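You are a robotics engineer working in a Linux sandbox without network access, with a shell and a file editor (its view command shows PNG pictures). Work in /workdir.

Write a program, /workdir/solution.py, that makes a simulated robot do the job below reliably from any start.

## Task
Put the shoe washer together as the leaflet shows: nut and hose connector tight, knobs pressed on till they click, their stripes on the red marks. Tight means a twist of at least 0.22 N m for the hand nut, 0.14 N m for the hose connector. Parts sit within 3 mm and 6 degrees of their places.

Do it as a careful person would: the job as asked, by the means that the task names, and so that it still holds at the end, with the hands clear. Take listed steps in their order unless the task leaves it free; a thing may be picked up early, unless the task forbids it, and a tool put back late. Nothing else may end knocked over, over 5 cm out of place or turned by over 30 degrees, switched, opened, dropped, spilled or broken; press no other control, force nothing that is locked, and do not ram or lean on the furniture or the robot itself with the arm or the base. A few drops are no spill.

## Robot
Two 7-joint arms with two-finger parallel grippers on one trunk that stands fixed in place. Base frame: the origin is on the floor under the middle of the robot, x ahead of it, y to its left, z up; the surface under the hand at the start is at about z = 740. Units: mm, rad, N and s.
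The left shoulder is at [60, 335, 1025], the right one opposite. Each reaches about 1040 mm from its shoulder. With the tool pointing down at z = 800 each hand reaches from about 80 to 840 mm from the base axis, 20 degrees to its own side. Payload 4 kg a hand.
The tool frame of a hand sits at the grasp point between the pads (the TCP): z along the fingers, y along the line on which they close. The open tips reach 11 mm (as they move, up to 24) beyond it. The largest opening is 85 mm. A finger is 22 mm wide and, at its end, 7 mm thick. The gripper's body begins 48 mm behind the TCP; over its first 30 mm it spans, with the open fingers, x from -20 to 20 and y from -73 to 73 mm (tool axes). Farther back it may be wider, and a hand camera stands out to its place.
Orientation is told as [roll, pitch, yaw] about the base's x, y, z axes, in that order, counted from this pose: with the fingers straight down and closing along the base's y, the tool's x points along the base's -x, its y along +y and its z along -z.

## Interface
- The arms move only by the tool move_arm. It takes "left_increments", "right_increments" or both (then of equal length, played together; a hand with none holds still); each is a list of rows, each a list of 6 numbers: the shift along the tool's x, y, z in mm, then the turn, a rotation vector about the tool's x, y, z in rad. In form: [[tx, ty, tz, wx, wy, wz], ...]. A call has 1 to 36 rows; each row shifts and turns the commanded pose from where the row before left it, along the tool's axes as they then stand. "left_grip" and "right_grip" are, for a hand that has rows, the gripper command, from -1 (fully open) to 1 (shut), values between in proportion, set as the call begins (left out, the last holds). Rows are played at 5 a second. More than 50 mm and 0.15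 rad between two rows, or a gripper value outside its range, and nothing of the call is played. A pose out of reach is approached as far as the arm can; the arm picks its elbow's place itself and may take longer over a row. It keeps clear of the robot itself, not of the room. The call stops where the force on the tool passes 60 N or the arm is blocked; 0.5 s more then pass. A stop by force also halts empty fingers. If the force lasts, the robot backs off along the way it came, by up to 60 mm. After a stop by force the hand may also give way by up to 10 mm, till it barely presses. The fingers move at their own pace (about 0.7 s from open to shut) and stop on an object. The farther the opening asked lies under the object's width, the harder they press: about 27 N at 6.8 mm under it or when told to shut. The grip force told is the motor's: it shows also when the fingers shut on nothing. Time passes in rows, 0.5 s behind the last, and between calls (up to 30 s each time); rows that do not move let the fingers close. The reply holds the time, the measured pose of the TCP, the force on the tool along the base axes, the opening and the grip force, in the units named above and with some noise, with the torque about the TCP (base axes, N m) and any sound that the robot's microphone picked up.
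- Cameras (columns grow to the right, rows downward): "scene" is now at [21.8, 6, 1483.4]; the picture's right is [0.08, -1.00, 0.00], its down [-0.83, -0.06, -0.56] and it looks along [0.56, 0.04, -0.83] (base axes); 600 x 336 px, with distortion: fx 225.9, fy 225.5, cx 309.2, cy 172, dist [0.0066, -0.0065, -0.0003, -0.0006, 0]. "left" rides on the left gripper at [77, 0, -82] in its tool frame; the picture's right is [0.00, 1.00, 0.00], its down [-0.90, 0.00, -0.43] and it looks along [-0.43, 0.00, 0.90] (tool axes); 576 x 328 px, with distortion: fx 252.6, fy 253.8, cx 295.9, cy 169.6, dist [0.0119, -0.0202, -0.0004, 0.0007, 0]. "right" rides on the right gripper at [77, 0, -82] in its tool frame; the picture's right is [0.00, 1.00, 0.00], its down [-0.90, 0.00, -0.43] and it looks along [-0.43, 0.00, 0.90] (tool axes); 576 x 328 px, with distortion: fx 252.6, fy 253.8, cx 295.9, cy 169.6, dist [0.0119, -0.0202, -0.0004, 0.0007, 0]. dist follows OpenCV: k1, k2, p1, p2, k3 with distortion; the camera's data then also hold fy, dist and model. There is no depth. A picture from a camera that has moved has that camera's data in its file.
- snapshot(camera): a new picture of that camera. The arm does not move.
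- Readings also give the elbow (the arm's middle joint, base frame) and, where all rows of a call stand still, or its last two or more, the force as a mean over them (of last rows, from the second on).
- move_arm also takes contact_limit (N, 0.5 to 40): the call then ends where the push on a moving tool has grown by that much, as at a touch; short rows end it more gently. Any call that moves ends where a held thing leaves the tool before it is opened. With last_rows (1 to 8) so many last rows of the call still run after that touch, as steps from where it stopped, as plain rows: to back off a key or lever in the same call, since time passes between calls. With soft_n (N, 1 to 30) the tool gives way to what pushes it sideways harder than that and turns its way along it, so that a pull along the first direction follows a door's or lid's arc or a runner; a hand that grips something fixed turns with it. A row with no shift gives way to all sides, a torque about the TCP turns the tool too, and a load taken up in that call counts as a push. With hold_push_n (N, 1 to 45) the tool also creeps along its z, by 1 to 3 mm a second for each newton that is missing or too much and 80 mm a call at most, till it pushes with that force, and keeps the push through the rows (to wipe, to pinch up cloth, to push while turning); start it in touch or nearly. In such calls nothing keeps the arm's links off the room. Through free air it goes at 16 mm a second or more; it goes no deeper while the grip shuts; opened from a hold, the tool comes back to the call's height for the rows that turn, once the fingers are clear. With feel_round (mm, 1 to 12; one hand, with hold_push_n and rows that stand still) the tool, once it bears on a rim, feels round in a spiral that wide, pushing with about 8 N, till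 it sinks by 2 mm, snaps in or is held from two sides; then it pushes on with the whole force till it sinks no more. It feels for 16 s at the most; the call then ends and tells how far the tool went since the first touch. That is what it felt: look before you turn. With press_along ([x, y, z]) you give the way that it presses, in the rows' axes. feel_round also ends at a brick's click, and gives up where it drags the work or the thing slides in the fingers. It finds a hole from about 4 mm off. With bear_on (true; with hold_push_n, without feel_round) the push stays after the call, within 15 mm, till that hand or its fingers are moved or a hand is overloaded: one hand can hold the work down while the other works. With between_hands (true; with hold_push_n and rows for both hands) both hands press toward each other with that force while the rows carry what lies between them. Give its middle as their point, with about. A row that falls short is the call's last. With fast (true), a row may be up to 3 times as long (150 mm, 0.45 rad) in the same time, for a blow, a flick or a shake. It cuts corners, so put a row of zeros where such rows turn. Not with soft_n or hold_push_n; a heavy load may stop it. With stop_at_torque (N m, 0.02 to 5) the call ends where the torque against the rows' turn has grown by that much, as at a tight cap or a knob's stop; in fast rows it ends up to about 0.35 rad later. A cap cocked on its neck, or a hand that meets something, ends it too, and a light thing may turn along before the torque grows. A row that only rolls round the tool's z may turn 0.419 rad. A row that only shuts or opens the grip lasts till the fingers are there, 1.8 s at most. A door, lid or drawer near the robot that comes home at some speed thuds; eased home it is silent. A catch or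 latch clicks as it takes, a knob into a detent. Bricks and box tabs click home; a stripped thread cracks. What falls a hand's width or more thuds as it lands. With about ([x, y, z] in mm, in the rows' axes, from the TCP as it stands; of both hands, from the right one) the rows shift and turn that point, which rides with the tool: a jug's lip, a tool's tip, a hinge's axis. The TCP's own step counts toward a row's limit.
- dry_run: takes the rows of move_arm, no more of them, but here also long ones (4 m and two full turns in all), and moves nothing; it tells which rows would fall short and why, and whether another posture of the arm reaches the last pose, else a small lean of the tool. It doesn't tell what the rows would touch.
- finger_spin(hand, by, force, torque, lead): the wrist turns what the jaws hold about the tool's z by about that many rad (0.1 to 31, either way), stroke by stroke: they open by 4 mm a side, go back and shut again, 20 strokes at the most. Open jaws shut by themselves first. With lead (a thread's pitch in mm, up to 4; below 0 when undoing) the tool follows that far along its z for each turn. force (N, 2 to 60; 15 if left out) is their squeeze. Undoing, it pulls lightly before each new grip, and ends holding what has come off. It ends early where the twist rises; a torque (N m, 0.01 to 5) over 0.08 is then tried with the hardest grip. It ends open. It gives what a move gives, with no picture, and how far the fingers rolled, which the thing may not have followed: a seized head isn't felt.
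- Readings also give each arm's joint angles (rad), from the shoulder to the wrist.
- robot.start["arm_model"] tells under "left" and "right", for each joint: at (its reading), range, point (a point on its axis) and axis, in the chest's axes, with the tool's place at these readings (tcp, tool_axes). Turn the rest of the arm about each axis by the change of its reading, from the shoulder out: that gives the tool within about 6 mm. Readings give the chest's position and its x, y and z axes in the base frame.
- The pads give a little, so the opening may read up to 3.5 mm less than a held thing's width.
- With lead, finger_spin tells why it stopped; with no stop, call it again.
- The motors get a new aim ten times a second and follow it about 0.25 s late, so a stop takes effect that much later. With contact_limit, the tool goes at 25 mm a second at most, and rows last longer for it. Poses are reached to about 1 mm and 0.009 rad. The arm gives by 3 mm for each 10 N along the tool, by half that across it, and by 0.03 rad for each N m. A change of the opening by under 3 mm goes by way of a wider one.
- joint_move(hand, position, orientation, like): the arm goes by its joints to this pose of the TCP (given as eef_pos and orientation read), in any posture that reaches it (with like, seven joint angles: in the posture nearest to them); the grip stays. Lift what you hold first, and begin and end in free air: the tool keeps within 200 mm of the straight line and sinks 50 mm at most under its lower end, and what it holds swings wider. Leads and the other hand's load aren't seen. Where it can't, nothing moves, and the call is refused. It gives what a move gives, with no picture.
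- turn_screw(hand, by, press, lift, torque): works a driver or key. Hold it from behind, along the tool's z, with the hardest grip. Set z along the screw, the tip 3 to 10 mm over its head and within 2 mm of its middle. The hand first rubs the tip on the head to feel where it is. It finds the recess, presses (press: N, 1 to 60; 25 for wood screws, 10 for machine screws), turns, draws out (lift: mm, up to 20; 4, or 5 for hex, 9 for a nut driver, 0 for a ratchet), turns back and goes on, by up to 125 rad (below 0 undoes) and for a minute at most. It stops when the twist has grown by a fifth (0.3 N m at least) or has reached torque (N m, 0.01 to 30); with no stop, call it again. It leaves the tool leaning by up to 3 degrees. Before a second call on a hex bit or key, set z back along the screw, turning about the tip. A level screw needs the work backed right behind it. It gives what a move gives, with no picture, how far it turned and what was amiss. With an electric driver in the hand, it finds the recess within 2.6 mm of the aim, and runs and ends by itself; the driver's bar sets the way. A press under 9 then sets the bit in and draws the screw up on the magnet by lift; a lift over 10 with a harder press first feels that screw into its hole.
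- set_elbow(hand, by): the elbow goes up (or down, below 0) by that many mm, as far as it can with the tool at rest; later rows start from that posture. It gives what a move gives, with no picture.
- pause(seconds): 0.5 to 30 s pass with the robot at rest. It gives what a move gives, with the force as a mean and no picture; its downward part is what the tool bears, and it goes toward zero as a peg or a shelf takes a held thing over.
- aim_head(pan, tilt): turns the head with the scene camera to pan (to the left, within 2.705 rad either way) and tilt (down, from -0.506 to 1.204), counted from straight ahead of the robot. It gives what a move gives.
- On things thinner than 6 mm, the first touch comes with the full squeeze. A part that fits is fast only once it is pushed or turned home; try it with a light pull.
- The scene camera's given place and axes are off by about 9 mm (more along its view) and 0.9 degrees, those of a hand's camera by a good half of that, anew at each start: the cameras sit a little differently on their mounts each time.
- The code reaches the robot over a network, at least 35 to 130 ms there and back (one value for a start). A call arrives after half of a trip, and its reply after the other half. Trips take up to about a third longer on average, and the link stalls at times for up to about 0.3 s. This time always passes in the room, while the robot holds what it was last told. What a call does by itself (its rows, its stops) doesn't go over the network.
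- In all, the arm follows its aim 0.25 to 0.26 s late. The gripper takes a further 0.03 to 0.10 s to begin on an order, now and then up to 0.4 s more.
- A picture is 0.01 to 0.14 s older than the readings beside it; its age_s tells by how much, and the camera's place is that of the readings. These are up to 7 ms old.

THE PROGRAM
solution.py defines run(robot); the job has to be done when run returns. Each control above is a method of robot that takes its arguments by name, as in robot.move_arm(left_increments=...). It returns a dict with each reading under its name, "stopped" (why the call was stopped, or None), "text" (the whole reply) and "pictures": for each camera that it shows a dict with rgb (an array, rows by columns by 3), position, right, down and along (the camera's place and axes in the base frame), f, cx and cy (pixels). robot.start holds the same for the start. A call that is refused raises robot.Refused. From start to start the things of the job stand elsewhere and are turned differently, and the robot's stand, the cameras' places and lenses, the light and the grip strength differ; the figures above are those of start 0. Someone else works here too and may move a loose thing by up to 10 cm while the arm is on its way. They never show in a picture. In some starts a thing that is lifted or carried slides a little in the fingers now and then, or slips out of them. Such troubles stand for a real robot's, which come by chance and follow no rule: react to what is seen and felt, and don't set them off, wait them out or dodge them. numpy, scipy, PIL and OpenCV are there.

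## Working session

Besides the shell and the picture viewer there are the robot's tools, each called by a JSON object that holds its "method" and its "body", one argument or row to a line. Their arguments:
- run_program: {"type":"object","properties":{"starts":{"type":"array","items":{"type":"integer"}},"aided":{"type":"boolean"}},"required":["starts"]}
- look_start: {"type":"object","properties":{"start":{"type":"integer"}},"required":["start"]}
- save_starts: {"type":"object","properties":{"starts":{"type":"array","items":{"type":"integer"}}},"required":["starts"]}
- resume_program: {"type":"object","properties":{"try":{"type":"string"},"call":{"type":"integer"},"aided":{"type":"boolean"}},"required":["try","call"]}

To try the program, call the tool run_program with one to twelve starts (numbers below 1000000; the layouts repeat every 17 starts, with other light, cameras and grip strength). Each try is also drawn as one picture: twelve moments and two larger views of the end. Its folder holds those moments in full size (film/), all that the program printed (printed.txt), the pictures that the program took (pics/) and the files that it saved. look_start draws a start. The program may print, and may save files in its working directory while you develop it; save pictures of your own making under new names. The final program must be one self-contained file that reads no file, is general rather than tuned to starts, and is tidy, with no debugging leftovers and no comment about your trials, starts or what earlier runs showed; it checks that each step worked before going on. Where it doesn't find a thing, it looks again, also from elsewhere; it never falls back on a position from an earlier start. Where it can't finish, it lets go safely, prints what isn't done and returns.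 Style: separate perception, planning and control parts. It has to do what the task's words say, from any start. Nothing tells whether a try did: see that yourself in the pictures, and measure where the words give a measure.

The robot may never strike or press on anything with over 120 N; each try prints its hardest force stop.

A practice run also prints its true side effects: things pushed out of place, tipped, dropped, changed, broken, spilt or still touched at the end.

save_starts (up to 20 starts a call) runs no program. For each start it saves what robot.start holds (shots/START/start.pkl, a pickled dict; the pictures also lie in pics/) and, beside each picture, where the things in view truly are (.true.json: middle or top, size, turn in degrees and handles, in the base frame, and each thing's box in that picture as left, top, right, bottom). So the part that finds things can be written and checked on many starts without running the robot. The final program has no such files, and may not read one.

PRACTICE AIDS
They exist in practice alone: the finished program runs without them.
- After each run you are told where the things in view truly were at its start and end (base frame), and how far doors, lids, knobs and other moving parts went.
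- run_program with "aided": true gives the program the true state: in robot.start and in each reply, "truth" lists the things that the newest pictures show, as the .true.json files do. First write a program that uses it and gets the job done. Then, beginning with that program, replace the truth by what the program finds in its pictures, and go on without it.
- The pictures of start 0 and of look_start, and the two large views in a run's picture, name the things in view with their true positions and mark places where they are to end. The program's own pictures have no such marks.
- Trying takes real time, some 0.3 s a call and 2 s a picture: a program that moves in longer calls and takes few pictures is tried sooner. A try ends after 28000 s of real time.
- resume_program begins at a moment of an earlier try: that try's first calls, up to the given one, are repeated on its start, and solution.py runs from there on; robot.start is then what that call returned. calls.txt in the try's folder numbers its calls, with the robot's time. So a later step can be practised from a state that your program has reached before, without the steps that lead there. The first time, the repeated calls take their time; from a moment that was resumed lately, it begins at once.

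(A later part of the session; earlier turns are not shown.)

{"method": "run_program", "body": {
  "starts": [309,310,311,312,313,314,315,316,317]
}}

```text
start 309: the program ran to its end; ended at 1317 s after 715 calls; force stops 0; side effects: none; picture: runs/031_start309/film.png
truly, at the start (base frame, mm): shoe washer middle [570.0, -56.0, 863.0], turned -92.0 degrees; wall brush middle [433.0, 490.0, 825.0], turned 4.0 degrees; wall brush middle [585.0, 432.0, 825.0], turned 13.0 degrees; lint filter middle [494.0, 434.0, 825.0], turned -80.0 degrees; wall brush middle [780.0, 385.0, 788.0], turned 38.0 degrees; wall brush middle [453.0, -382.0, 825.0], turned 102.0 degrees; wall brush middle [640.0, -527.0, 825.0], turned 68.0 degrees; lint filter middle [642.0, -391.0, 825.0], turned 58.0 degrees; wall brush middle [632.0, -287.0, 825.0], turned -85.0 degrees; wash disc middle [454.0, 203.0, 755.0], turned -94.0 degrees; black brush ring middle [552.0, -293.0, 755.0], turned -92.0 degrees; spindle spacer middle [843.0, 77.0, 748.0], turned -74.0 degrees; orange brush ring middle [767.0, -316.0, 755.0], turned 47.0 degrees; spindle spacer middle [579.0, 219.0, 748.0], turned -139.0 degrees; yellow brush ring middle [424.0, -297.0, 755.0], turned -92.0 degrees; soap cup middle [789.0, -418.0, 758.0], turned -26.0 degrees
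truly, at the end (base frame, mm): shoe washer middle [569.0, -56.0, 863.0], turned -92.0 degrees; wall brush middle [450.0, 39.0, 910.0], turned 43.0 degrees; wall brush middle [667.0, -60.0, 910.0], turned -92.0 degrees; lint filter middle [542.0, 78.0, 910.0], turned -2.0 degrees; wall brush middle [632.0, 33.0, 910.0], turned -47.0 degrees; wall brush middle [444.0, -144.0, 910.0], turned 133.0 degrees; wall brush middle [409.0, -51.0, 910.0], turned 89.0 degrees; lint filter middle [533.0, -189.0, 910.0], turned 179.0 degrees; wall brush middle [627.0, -149.0, 910.0], turned -137.0 degrees; wash disc middle [538.0, -55.0, 819.0], turned -92.0 degrees; black brush ring middle [538.0, -55.0, 849.0], turned 0.0 degrees; orange brush ring middle [538.0, -55.0, 895.0], turned 88.0 degrees; yellow brush ring middle [538.0, -56.0, 941.0], turned -93.0 degrees; soap cup middle [727.0, -94.0, 993.0], turned -2.0 degrees; hand nut middle [538.0, -55.0, 967.0], turned -10.0 degrees; hose connector middle [725.0, -161.0, 992.0], turned -164.0 degrees
The shoe washer is together.

start 310: the program ran to its end; ended at 1710 s after 879 calls; force stops 0; side effects: none; picture: runs/031_start310/film.png
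truly, at the start (base frame, mm): shoe washer middle [471.0, 10.0, 863.0], turned -92.0 degrees; wall brush middle [576.0, 498.0, 825.0], turned 163.0 degrees; wall brush middle [483.0, 254.0, 756.0], turned -17.0 degrees; lint filter middle [499.0, 498.0, 825.0], turned -119.0 degrees; wall brush middle [577.0, 256.0, 755.0], turned 24.0 degrees; wall brush middle [315.0, -397.0, 835.0], turned -92.0 degrees; wall brush middle [754.0, -349.0, 825.0], turned 29.0 degrees; lint filter middle [310.0, -477.0, 825.0], turned -153.0 degrees; wall brush middle [677.0, -222.0, 755.0], turned 180.0 degrees; wash disc middle [342.0, 265.0, 755.0], turned -90.0 degrees; black brush ring middle [448.0, -278.0, 755.0], turned -97.0 degrees; spindle spacer middle [304.0, 510.0, 748.0], turned 179.0 degrees; orange brush ring middle [561.0, -259.0, 755.0], turned -90.0 degrees; spindle spacer middle [434.0, 231.0, 748.0], turned -66.0 degrees; yellow brush ring middle [326.0, -224.0, 755.0], turned -95.0 degrees; soap cup middle [761.0, -174.0, 758.0], turned 48.0 degrees
truly, at the end (base frame, mm): shoe washer middle [471.0, 10.0, 863.0], turned -92.0 degrees; wall brush middle [352.0, 106.0, 910.0], turned 43.0 degrees; wall brush middle [534.0, 98.0, 910.0], turned -47.0 degrees; lint filter middle [444.0, 145.0, 910.0], turned -2.0 degrees; wall brush middle [528.0, -84.0, 910.0], turned -137.0 degrees; wall brush middle [311.0, 16.0, 910.0], turned 88.0 degrees; wall brush middle [346.0, -77.0, 910.0], turned 133.0 degrees; lint filter middle [436.0, -123.0, 910.0], turned 178.0 degrees; wall brush middle [569.0, 6.0, 910.0], turned -92.0 degrees; wash disc middle [440.0, 11.0, 819.0], turned -92.0 degrees; black brush ring middle [440.0, 11.0, 849.0], turned -92.0 degrees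; orange brush ring middle [440.0, 11.0, 895.0], turned -92.0 degrees; yellow brush ring middle [440.0, 11.0, 941.0], turned -90.0 degrees; soap cup middle [629.0, -28.0, 993.0], turned -3.0 degrees; hand nut middle [440.0, 11.0, 967.0], turned -138.0 degrees; hose connector middle [626.0, -96.0, 992.0], turned 66.0 degrees
The shoe washer is together.

start 311: the program ran to its end; ended at 1583 s after 857 calls; force stops 0; side effects: none; picture: runs/031_start311/film.png
truly, at the start (base frame, mm): shoe washer middle [436.0, 1.0, 863.0], turned -86.0 degrees; wall brush middle [532.0, 419.0, 835.0], turned 86.0 degrees; wall brush middle [416.0, 633.0, 755.0], turned -144.0 degrees; lint filter middle [581.0, 364.0, 825.0], turned 168.0 degrees; wall brush middle [432.0, 531.0, 756.0], turned -149.0 degrees; wall brush middle [263.0, -474.0, 825.0], turned -144.0 degrees; wall brush middle [684.0, -340.0, 825.0], turned 143.0 degrees; lint filter middle [484.0, -475.0, 825.0], turned -48.0 degrees; wall brush middle [600.0, -399.0, 825.0], turned 12.0 degrees; wash disc middle [337.0, 280.0, 755.0], turned -83.0 degrees; black brush ring middle [395.0, -248.0, 755.0], turned -14.0 degrees; spindle spacer middle [484.0, 271.0, 748.0], turned 145.0 degrees; orange brush ring middle [529.0, -244.0, 755.0], turned -95.0 degrees; spindle spacer middle [456.0, 332.0, 748.0], turned -12.0 degrees; yellow brush ring middle [255.0, -232.0, 755.0], turned -86.0 degrees; soap cup middle [582.0, -338.0, 758.0], turned 64.0 degrees
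truly, at the end (base frame, mm): shoe washer middle [436.0, 1.0, 863.0], turned -86.0 degrees; wall brush middle [490.0, 96.0, 910.0], turned -42.0 degrees; wall brush middle [534.0, 7.0, 910.0], turned -87.0 degrees; lint filter middle [397.0, 133.0, 910.0], turned 4.0 degrees; wall brush middle [501.0, -86.0, 910.0], turned -131.0 degrees; wall brush middle [276.0, -9.0, 910.0], turned 94.0 degrees; wall brush middle [307.0, 85.0, 910.0], turned 49.0 degrees; lint filter middle [413.0, -135.0, 910.0], turned -176.0 degrees; wall brush middle [319.0, -98.0, 910.0], turned 139.0 degrees; wash disc middle [405.0, -1.0, 819.0], turned -87.0 degrees; black brush ring middle [405.0, -1.0, 849.0], turned 5.0 degrees; orange brush ring middle [405.0, -1.0, 895.0], turned -87.0 degrees; yellow brush ring middle [404.0, -1.0, 941.0], turned -86.0 degrees; soap cup middle [596.0, -22.0, 993.0], turned 94.0 degrees; hand nut middle [405.0, -1.0, 967.0], turned -48.0 degrees; hose connector middle [601.0, -89.0, 992.0], turned 132.0 degrees
Trying again: the spacer wasn't where it had been.
Trying again: the wall brush left the fingers.
Trying again: the lint filter left the fingers.
The shoe washer is together.

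start 312: the program ran to its end; ended at 1504 s after 801 calls; force stops 0; side effects: none; picture: runs/031_start312/film.png
truly, at the start (base frame, mm): shoe washer middle [432.0, 0.0, 863.0], turned -90.0 degrees; wall brush middle [316.0, 516.0, 825.0], turned 38.0 degrees; wall brush middle [611.0, 375.0, 825.0], turned -40.0 degrees; lint filter middle [386.0, 525.0, 825.0], turned -42.0 degrees; wall brush middle [583.0, 202.0, 825.0], turned 104.0 degrees; wall brush middle [367.0, -332.0, 825.0], turned -113.0 degrees; wall brush middle [680.0, -299.0, 825.0], turned 16.0 degrees; lint filter middle [740.0, -131.0, 825.0], turned 91.0 degrees; wall brush middle [396.0, -471.0, 825.0], turned 157.0 degrees; wash disc middle [297.0, 272.0, 755.0], turned -75.0 degrees; black brush ring middle [405.0, -228.0, 755.0], turned 103.0 degrees; spindle spacer middle [474.0, 218.0, 748.0], turned -23.0 degrees; orange brush ring middle [543.0, -287.0, 755.0], turned -124.0 degrees; spindle spacer middle [608.0, 480.0, 748.0], turned 87.0 degrees; yellow brush ring middle [269.0, -237.0, 755.0], turned 84.0 degrees; soap cup middle [270.0, -333.0, 758.0], turned -70.0 degrees
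truly, at the end (base frame, mm): shoe washer middle [431.0, 0.0, 863.0], turned -90.0 degrees; wall brush middle [492.0, 91.0, 910.0], turned -45.0 degrees; wall brush middle [530.0, -1.0, 910.0], turned -90.0 degrees; lint filter middle [400.0, 134.0, 910.0], turned 0.0 degrees; wall brush middle [309.0, 92.0, 910.0], turned 45.0 degrees; wall brush middle [271.0, 0.0, 910.0], turned 90.0 degrees; wall brush middle [491.0, -91.0, 910.0], turned -135.0 degrees; lint filter middle [400.0, -134.0, 910.0], turned 180.0 degrees; wall brush middle [309.0, -91.0, 910.0], turned 135.0 degrees; wash disc middle [400.0, 0.0, 819.0], turned -90.0 degrees; black brush ring middle [400.0, 0.0, 849.0], turned 89.0 degrees; orange brush ring middle [400.0, 0.0, 895.0], turned -90.0 degrees; yellow brush ring middle [400.0, 0.0, 941.0], turned 89.0 degrees; soap cup middle [590.0, -33.0, 993.0], turned 0.0 degrees; hand nut middle [400.0, 0.0, 967.0], turned 5.0 degrees; hose connector middle [590.0, -100.0, 992.0], turned -23.0 degrees
Trying again: the wall brush left the fingers.
Trying again: the wall brush left the fingers.
The shoe washer is together.

start 313: the program ran to its end; ended at 1422 s after 779 calls; force stops 0; side effects: none; picture: runs/031_start313/film.png
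truly, at the start (base frame, mm): shoe washer middle [399.0, -14.0, 863.0], turned -89.0 degrees; wall brush middle [600.0, 437.0, 825.0], turned 124.0 degrees; wall brush middle [480.0, 247.0, 825.0], turned 61.0 degrees; lint filter middle [591.0, 369.0, 825.0], turned -66.0 degrees; wall brush middle [497.0, 513.0, 825.0], turned -164.0 degrees; wall brush middle [236.0, -474.0, 825.0], turned 26.0 degrees; wall brush middle [436.0, -566.0, 756.0], turned 177.0 degrees; lint filter middle [686.0, -294.0, 825.0], turned -33.0 degrees; wall brush middle [506.0, -473.0, 825.0], turned 2.0 degrees; wash disc middle [356.0, 265.0, 755.0], turned -96.0 degrees; black brush ring middle [399.0, -247.0, 755.0], turned -91.0 degrees; spindle spacer middle [583.0, 252.0, 748.0], turned -57.0 degrees; orange brush ring middle [539.0, -262.0, 755.0], turned -72.0 degrees; spindle spacer middle [699.0, 141.0, 748.0], turned 139.0 degrees; yellow brush ring middle [275.0, -251.0, 755.0], turned 88.0 degrees; soap cup middle [274.0, -340.0, 758.0], turned -66.0 degrees
truly, at the end (base frame, mm): shoe washer middle [399.0, -14.0, 863.0], turned -89.0 degrees; wall brush middle [275.0, 75.0, 910.0], turned 46.0 degrees; wall brush middle [238.0, -16.0, 910.0], turned 91.0 degrees; lint filter middle [365.0, 120.0, 910.0], turned 1.0 degrees; wall brush middle [458.0, 79.0, 910.0], turned -44.0 degrees; wall brush middle [460.0, -104.0, 910.0], turned -134.0 degrees; wall brush middle [496.0, -12.0, 910.0], turned -89.0 degrees; lint filter middle [369.0, -149.0, 910.0], turned -179.0 degrees; wall brush middle [278.0, -108.0, 910.0], turned 136.0 degrees; wash disc middle [367.0, -15.0, 819.0], turned -88.0 degrees; black brush ring middle [367.0, -14.0, 849.0], turned -90.0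 degrees; orange brush ring middle [367.0, -14.0, 895.0], turned 1.0 degrees; yellow brush ring middle [368.0, -14.0, 941.0], turned 91.0 degrees; soap cup middle [558.0, -44.0, 993.0], turned 1.0 degrees; hand nut middle [367.0, -14.0, 967.0], turned -171.0 degrees; hose connector middle [559.0, -111.0, 992.0], turned -27.0 degrees
Trying again: the fingers missed the orange brush ring.
Trying again: a pose was out of reach.
The shoe washer is together.

start 314: the program ran to its end; ended at 3010 s after 2006 calls; force stops 0; side effects: none; picture: runs/031_start314/film.png
truly, at the start (base frame, mm): shoe washer middle [533.0, 107.0, 863.0], turned -87.0 degrees; wall brush middle [485.0, 572.0, 825.0], turned -19.0 degrees; wall brush middle [524.0, 364.0, 825.0], turned 163.0 degrees; lint filter middle [719.0, 591.0, 825.0], turned -68.0 degrees; wall brush middle [351.0, 607.0, 825.0], turned -148.0 degrees; wall brush middle [497.0, -468.0, 755.0], turned -46.0 degrees; wall brush middle [424.0, -377.0, 825.0], turned -72.0 degrees; lint filter middle [614.0, -246.0, 825.0], turned -68.0 degrees; wall brush middle [551.0, -171.0, 764.0], turned -8.0 degrees; wash disc middle [402.0, 377.0, 755.0], turned -92.0 degrees; black brush ring middle [494.0, -130.0, 755.0], turned -92.0 degrees; spindle spacer middle [578.0, 421.0, 748.0], turned 7.0 degrees; orange brush ring middle [754.0, -319.0, 755.0], turned -161.0 degrees; spindle spacer middle [576.0, 617.0, 748.0], turned 58.0 degrees; yellow brush ring middle [360.0, -126.0, 755.0], turned -85.0 degrees; soap cup middle [670.0, -129.0, 758.0], turned -45.0 degrees
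truly, at the end (base frame, mm): shoe washer middle [533.0, 107.0, 863.0], turned -87.0 degrees; wall brush middle [588.0, 200.0, 910.0], turned -42.0 degrees; wall brush middle [405.0, 192.0, 910.0], turned 48.0 degrees; lint filter middle [494.0, 239.0, 910.0], turned 3.0 degrees; wall brush middle [372.0, 98.0, 910.0], turned 93.0 degrees; wall brush middle [597.0, 19.0, 910.0], turned -132.0 degrees; wall brush middle [414.0, 9.0, 910.0], turned 138.0 degrees; lint filter middle [509.0, -29.0, 910.0], turned -177.0 degrees; wall brush middle [630.0, 112.0, 910.0], turned -87.0 degrees; wash disc middle [501.0, 105.0, 819.0], turned -87.0 degrees; black brush ring middle [501.0, 105.0, 849.0], turned -84.0 degrees; orange brush ring middle [501.0, 105.0, 895.0], turned -88.0 degrees; yellow brush ring middle [502.0, 105.0, 941.0], turned -87.0 degrees; soap cup middle [693.0, 82.0, 993.0], turned -87.0 degrees; hand nut middle [501.0, 105.0, 967.0], turned 133.0 degrees; hose connector middle [696.0, 15.0, 992.0], turned -43.0 degrees
Trying again: the knob wasn't where it had been.
Trying again: the hose connector didn't draw tight.
Trying again: the hose connector didn't draw tight.
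The shoe washer is together.

start 315: the program ran to its end; ended at 1030 s after 561 calls; force stops 0; side effects: none; picture: runs/031_start315/film.png
truly, at the start (base frame, mm): shoe washer middle [467.0, 2.0, 863.0], turned 90.0 degrees; wall brush middle [409.0, 509.0, 825.0], turned 79.0 degrees; wall brush middle [613.0, 196.0, 825.0], turned -7.0 degrees; lint filter middle [515.0, 426.0, 835.0], turned -4.0 degrees; wall brush middle [555.0, 537.0, 825.0], turned 50.0 degrees; wall brush middle [269.0, -386.0, 825.0], turned -6.0 degrees; wall brush middle [633.0, -387.0, 825.0], turned 63.0 degrees; lint filter middle [560.0, -196.0, 825.0], turned -89.0 degrees; wall brush middle [561.0, -469.0, 825.0], turned 124.0 degrees; wash disc middle [344.0, 265.0, 755.0], turned -90.0 degrees; black brush ring middle [448.0, -243.0, 755.0], turned -81.0 degrees; spindle spacer middle [491.0, 247.0, 748.0], turned 64.0 degrees; orange brush ring middle [657.0, -294.0, 755.0], turned -2.0 degrees; spindle spacer middle [453.0, 316.0, 748.0], turned -106.0 degrees; yellow brush ring middle [313.0, -220.0, 755.0], turned -91.0 degrees; soap cup middle [418.0, -340.0, 758.0], turned 108.0 degrees
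truly, at the end (base frame, mm): shoe washer middle [467.0, 2.0, 863.0], turned 90.0 degrees; wall brush middle [409.0, 509.0, 825.0], turned 79.0 degrees; wall brush middle [613.0, 196.0, 825.0], turned -7.0 degrees; lint filter middle [515.0, 426.0, 835.0], turned -4.0 degrees; wall brush middle [555.0, 537.0, 825.0], turned 50.0 degrees; wall brush middle [269.0, -386.0, 825.0], turned -6.0 degrees; wall brush middle [633.0, -387.0, 825.0], turned 63.0 degrees; lint filter middle [560.0, -196.0, 825.0], turned -89.0 degrees; wall brush middle [561.0, -469.0, 825.0], turned 124.0 degrees; wash disc middle [498.0, 3.0, 819.0], turned -90.0 degrees; black brush ring middle [498.0, 2.0, 849.0], turned 2.0 degrees; orange brush ring middle [498.0, 2.0, 895.0], turned 0.0 degrees; spindle spacer middle [453.0, 316.0, 748.0], turned -106.0 degrees; yellow brush ring middle [313.0, -220.0, 755.0], turned -91.0 degrees; soap cup middle [418.0, -340.0, 758.0], turned 108.0 degrees; hand nut middle [618.0, 279.0, 751.0], turned -37.0 degrees
Trying again: the spacer wasn't where it had been.
Trying again: the spacer wasn't where it had been.
Trying again: no way leads to the part.
Trying again: the spacer wasn't where it had been.
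Trying again: no way leads to the part.
Trying again: no spacer could be gripped.
Trying again: the spacer wasn't where it had been.
Trying again: the spacer wasn't where it had been.
Trying again: the spacer wasn't where it had been.
Trying again: the fingers missed the spacer.
Trying again: the spacer wasn't where it had been.
Stopping: the spacer couldn't be fitted.
Not fitted: spacer, yellow brush ring, hand nut, wall brush, wall brush, wall brush, wall brush, wall brush, wall brush, lint filter, lint filter, knob, knob, soap cup, hose connector.

start 316: the program ran to its end; ended at 1450 s after 813 calls; force stops 0; side effects: none; picture: runs/031_start316/film.png
truly, at the start (base frame, mm): shoe washer middle [456.0, -34.0, 863.0], turned -89.0 degrees; wall brush middle [499.0, 466.0, 825.0], turned 175.0 degrees; wall brush middle [478.0, 282.0, 825.0], turned -17.0 degrees; lint filter middle [565.0, 414.0, 825.0], turned -65.0 degrees; wall brush middle [575.0, 288.0, 825.0], turned -110.0 degrees; wall brush middle [276.0, -604.0, 756.0], turned -1.0 degrees; wall brush middle [684.0, -328.0, 825.0], turned -10.0 degrees; lint filter middle [363.0, -527.0, 825.0], turned -6.0 degrees; wall brush middle [618.0, -412.0, 825.0], turned 99.0 degrees; wash disc middle [312.0, 236.0, 755.0], turned -92.0 degrees; black brush ring middle [380.0, -297.0, 755.0], turned -85.0 degrees; spindle spacer middle [461.0, 205.0, 748.0], turned -121.0 degrees; orange brush ring middle [559.0, -308.0, 755.0], turned 39.0 degrees; spindle spacer middle [311.0, 464.0, 748.0], turned 26.0 degrees; yellow brush ring middle [254.0, -256.0, 755.0], turned -90.0 degrees; soap cup middle [445.0, -383.0, 758.0], turned -95.0 degrees
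truly, at the end (base frame, mm): shoe washer middle [456.0, -34.0, 863.0], turned -89.0 degrees; wall brush middle [333.0, 56.0, 910.0], turned 46.0 degrees; wall brush middle [517.0, -126.0, 910.0], turned -135.0 degrees; lint filter middle [423.0, 100.0, 910.0], turned 1.0 degrees; wall brush middle [515.0, 58.0, 910.0], turned -44.0 degrees; wall brush middle [296.0, -36.0, 910.0], turned 90.0 degrees; wall brush middle [554.0, -33.0, 910.0], turned -90.0 degrees; lint filter middle [426.0, -168.0, 910.0], turned 180.0 degrees; wall brush middle [333.0, -127.0, 910.0], turned 135.0 degrees; wash disc middle [425.0, -34.0, 819.0], turned -90.0 degrees; black brush ring middle [425.0, -34.0, 849.0], turned 3.0 degrees; orange brush ring middle [424.0, -34.0, 895.0], turned 90.0 degrees; yellow brush ring middle [424.0, -34.0, 941.0], turned -90.0 degrees; soap cup middle [615.0, -66.0, 993.0], turned 1.0 degrees; hand nut middle [425.0, -34.0, 967.0], turned -38.0 degrees; hose connector middle [616.0, -133.0, 992.0], turned 51.0 degrees
Trying again: the wall brush left the fingers.
The shoe washer is together.

start 317: the program ran to its end; ended at 1906 s after 1011 calls; force stops 0; side effects: none; picture: runs/031_start317/film.png
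truly, at the start (base frame, mm): shoe washer middle [585.0, 163.0, 863.0], turned -89.0 degrees; wall brush middle [438.0, 803.0, 756.0], turned 13.0 degrees; wall brush middle [538.0, 684.0, 755.0], turned 149.0 degrees; lint filter middle [763.0, 515.0, 825.0], turned 0.0 degrees; wall brush middle [626.0, 456.0, 825.0], turned 59.0 degrees; wall brush middle [574.0, -200.0, 825.0], turned 67.0 degrees; wall brush middle [467.0, -161.0, 825.0], turned -170.0 degrees; lint filter middle [432.0, -317.0, 825.0], turned 178.0 degrees; wall brush middle [748.0, -195.0, 825.0], turned 72.0 degrees; wash disc middle [500.0, 420.0, 755.0], turned -87.0 degrees; black brush ring middle [542.0, -67.0, 755.0], turned -80.0 degrees; spindle spacer middle [775.0, 438.0, 748.0], turned -176.0 degrees; orange brush ring middle [679.0, -77.0, 755.0], turned 1.0 degrees; spindle spacer middle [692.0, 405.0, 748.0], turned -8.0 degrees; yellow brush ring middle [422.0, -75.0, 755.0], turned -100.0 degrees; soap cup middle [891.0, -49.0, 758.0], turned 162.0 degrees
truly, at the end (base frame, mm): shoe washer middle [585.0, 164.0, 863.0], turned -89.0 degrees; wall brush middle [682.0, 165.0, 910.0], turned -90.0 degrees; wall brush middle [644.0, 255.0, 910.0], turned -44.0 degrees; lint filter middle [759.0, 696.0, 751.0], turned -169.0 degrees; wall brush middle [646.0, 73.0, 910.0], turned -134.0 degrees; wall brush middle [463.0, 71.0, 910.0], turned 136.0 degrees; wall brush middle [461.0, 254.0, 910.0], turned 46.0 degrees; lint filter middle [555.0, 29.0, 910.0], turned -179.0 degrees; wall brush middle [424.0, 162.0, 910.0], turned 91.0 degrees; wash disc middle [553.0, 163.0, 819.0], turned -89.0 degrees; black brush ring middle [553.0, 163.0, 849.0], turned -89.0 degrees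; orange brush ring middle [553.0, 163.0, 895.0], turned 1.0 degrees; yellow brush ring middle [553.0, 163.0, 941.0], turned -89.0 degrees; soap cup middle [891.0, -49.0, 758.0], turned 162.0 degrees; hand nut middle [553.0, 163.0, 967.0], turned 89.0 degrees; hose connector middle [358.0, 85.0, 757.0], turned -82.0 degrees
Trying again: the wall brush left the fingers.
Trying again: the wall brush didn't go in.
Trying again: the wall brush left the fingers.
Trying again: no lint filter could be gripped.
Trying again: no lint filter could be gripped.
Trying again: no lint filter could be gripped.
Trying again: the lint filter wasn't where it had been.
Trying again: no way leads to the part.
Trying again: no lint filter could be gripped.
Trying again: the lint filter wasn't where it had been.
Trying again: no lint filter could be gripped.
Trying again: no way leads to the part.
Trying again: no lint filter could be gripped.
Trying again: no way leads to the part.
Stopping: the lint filter couldn't be fitted.
Not fitted: lint filter, knob, knob, soap cup, hose connector.
```

```bash
cd /workdir; cmp solution.py runs/031_start309/solution.py && echo same
```

```text
same
```

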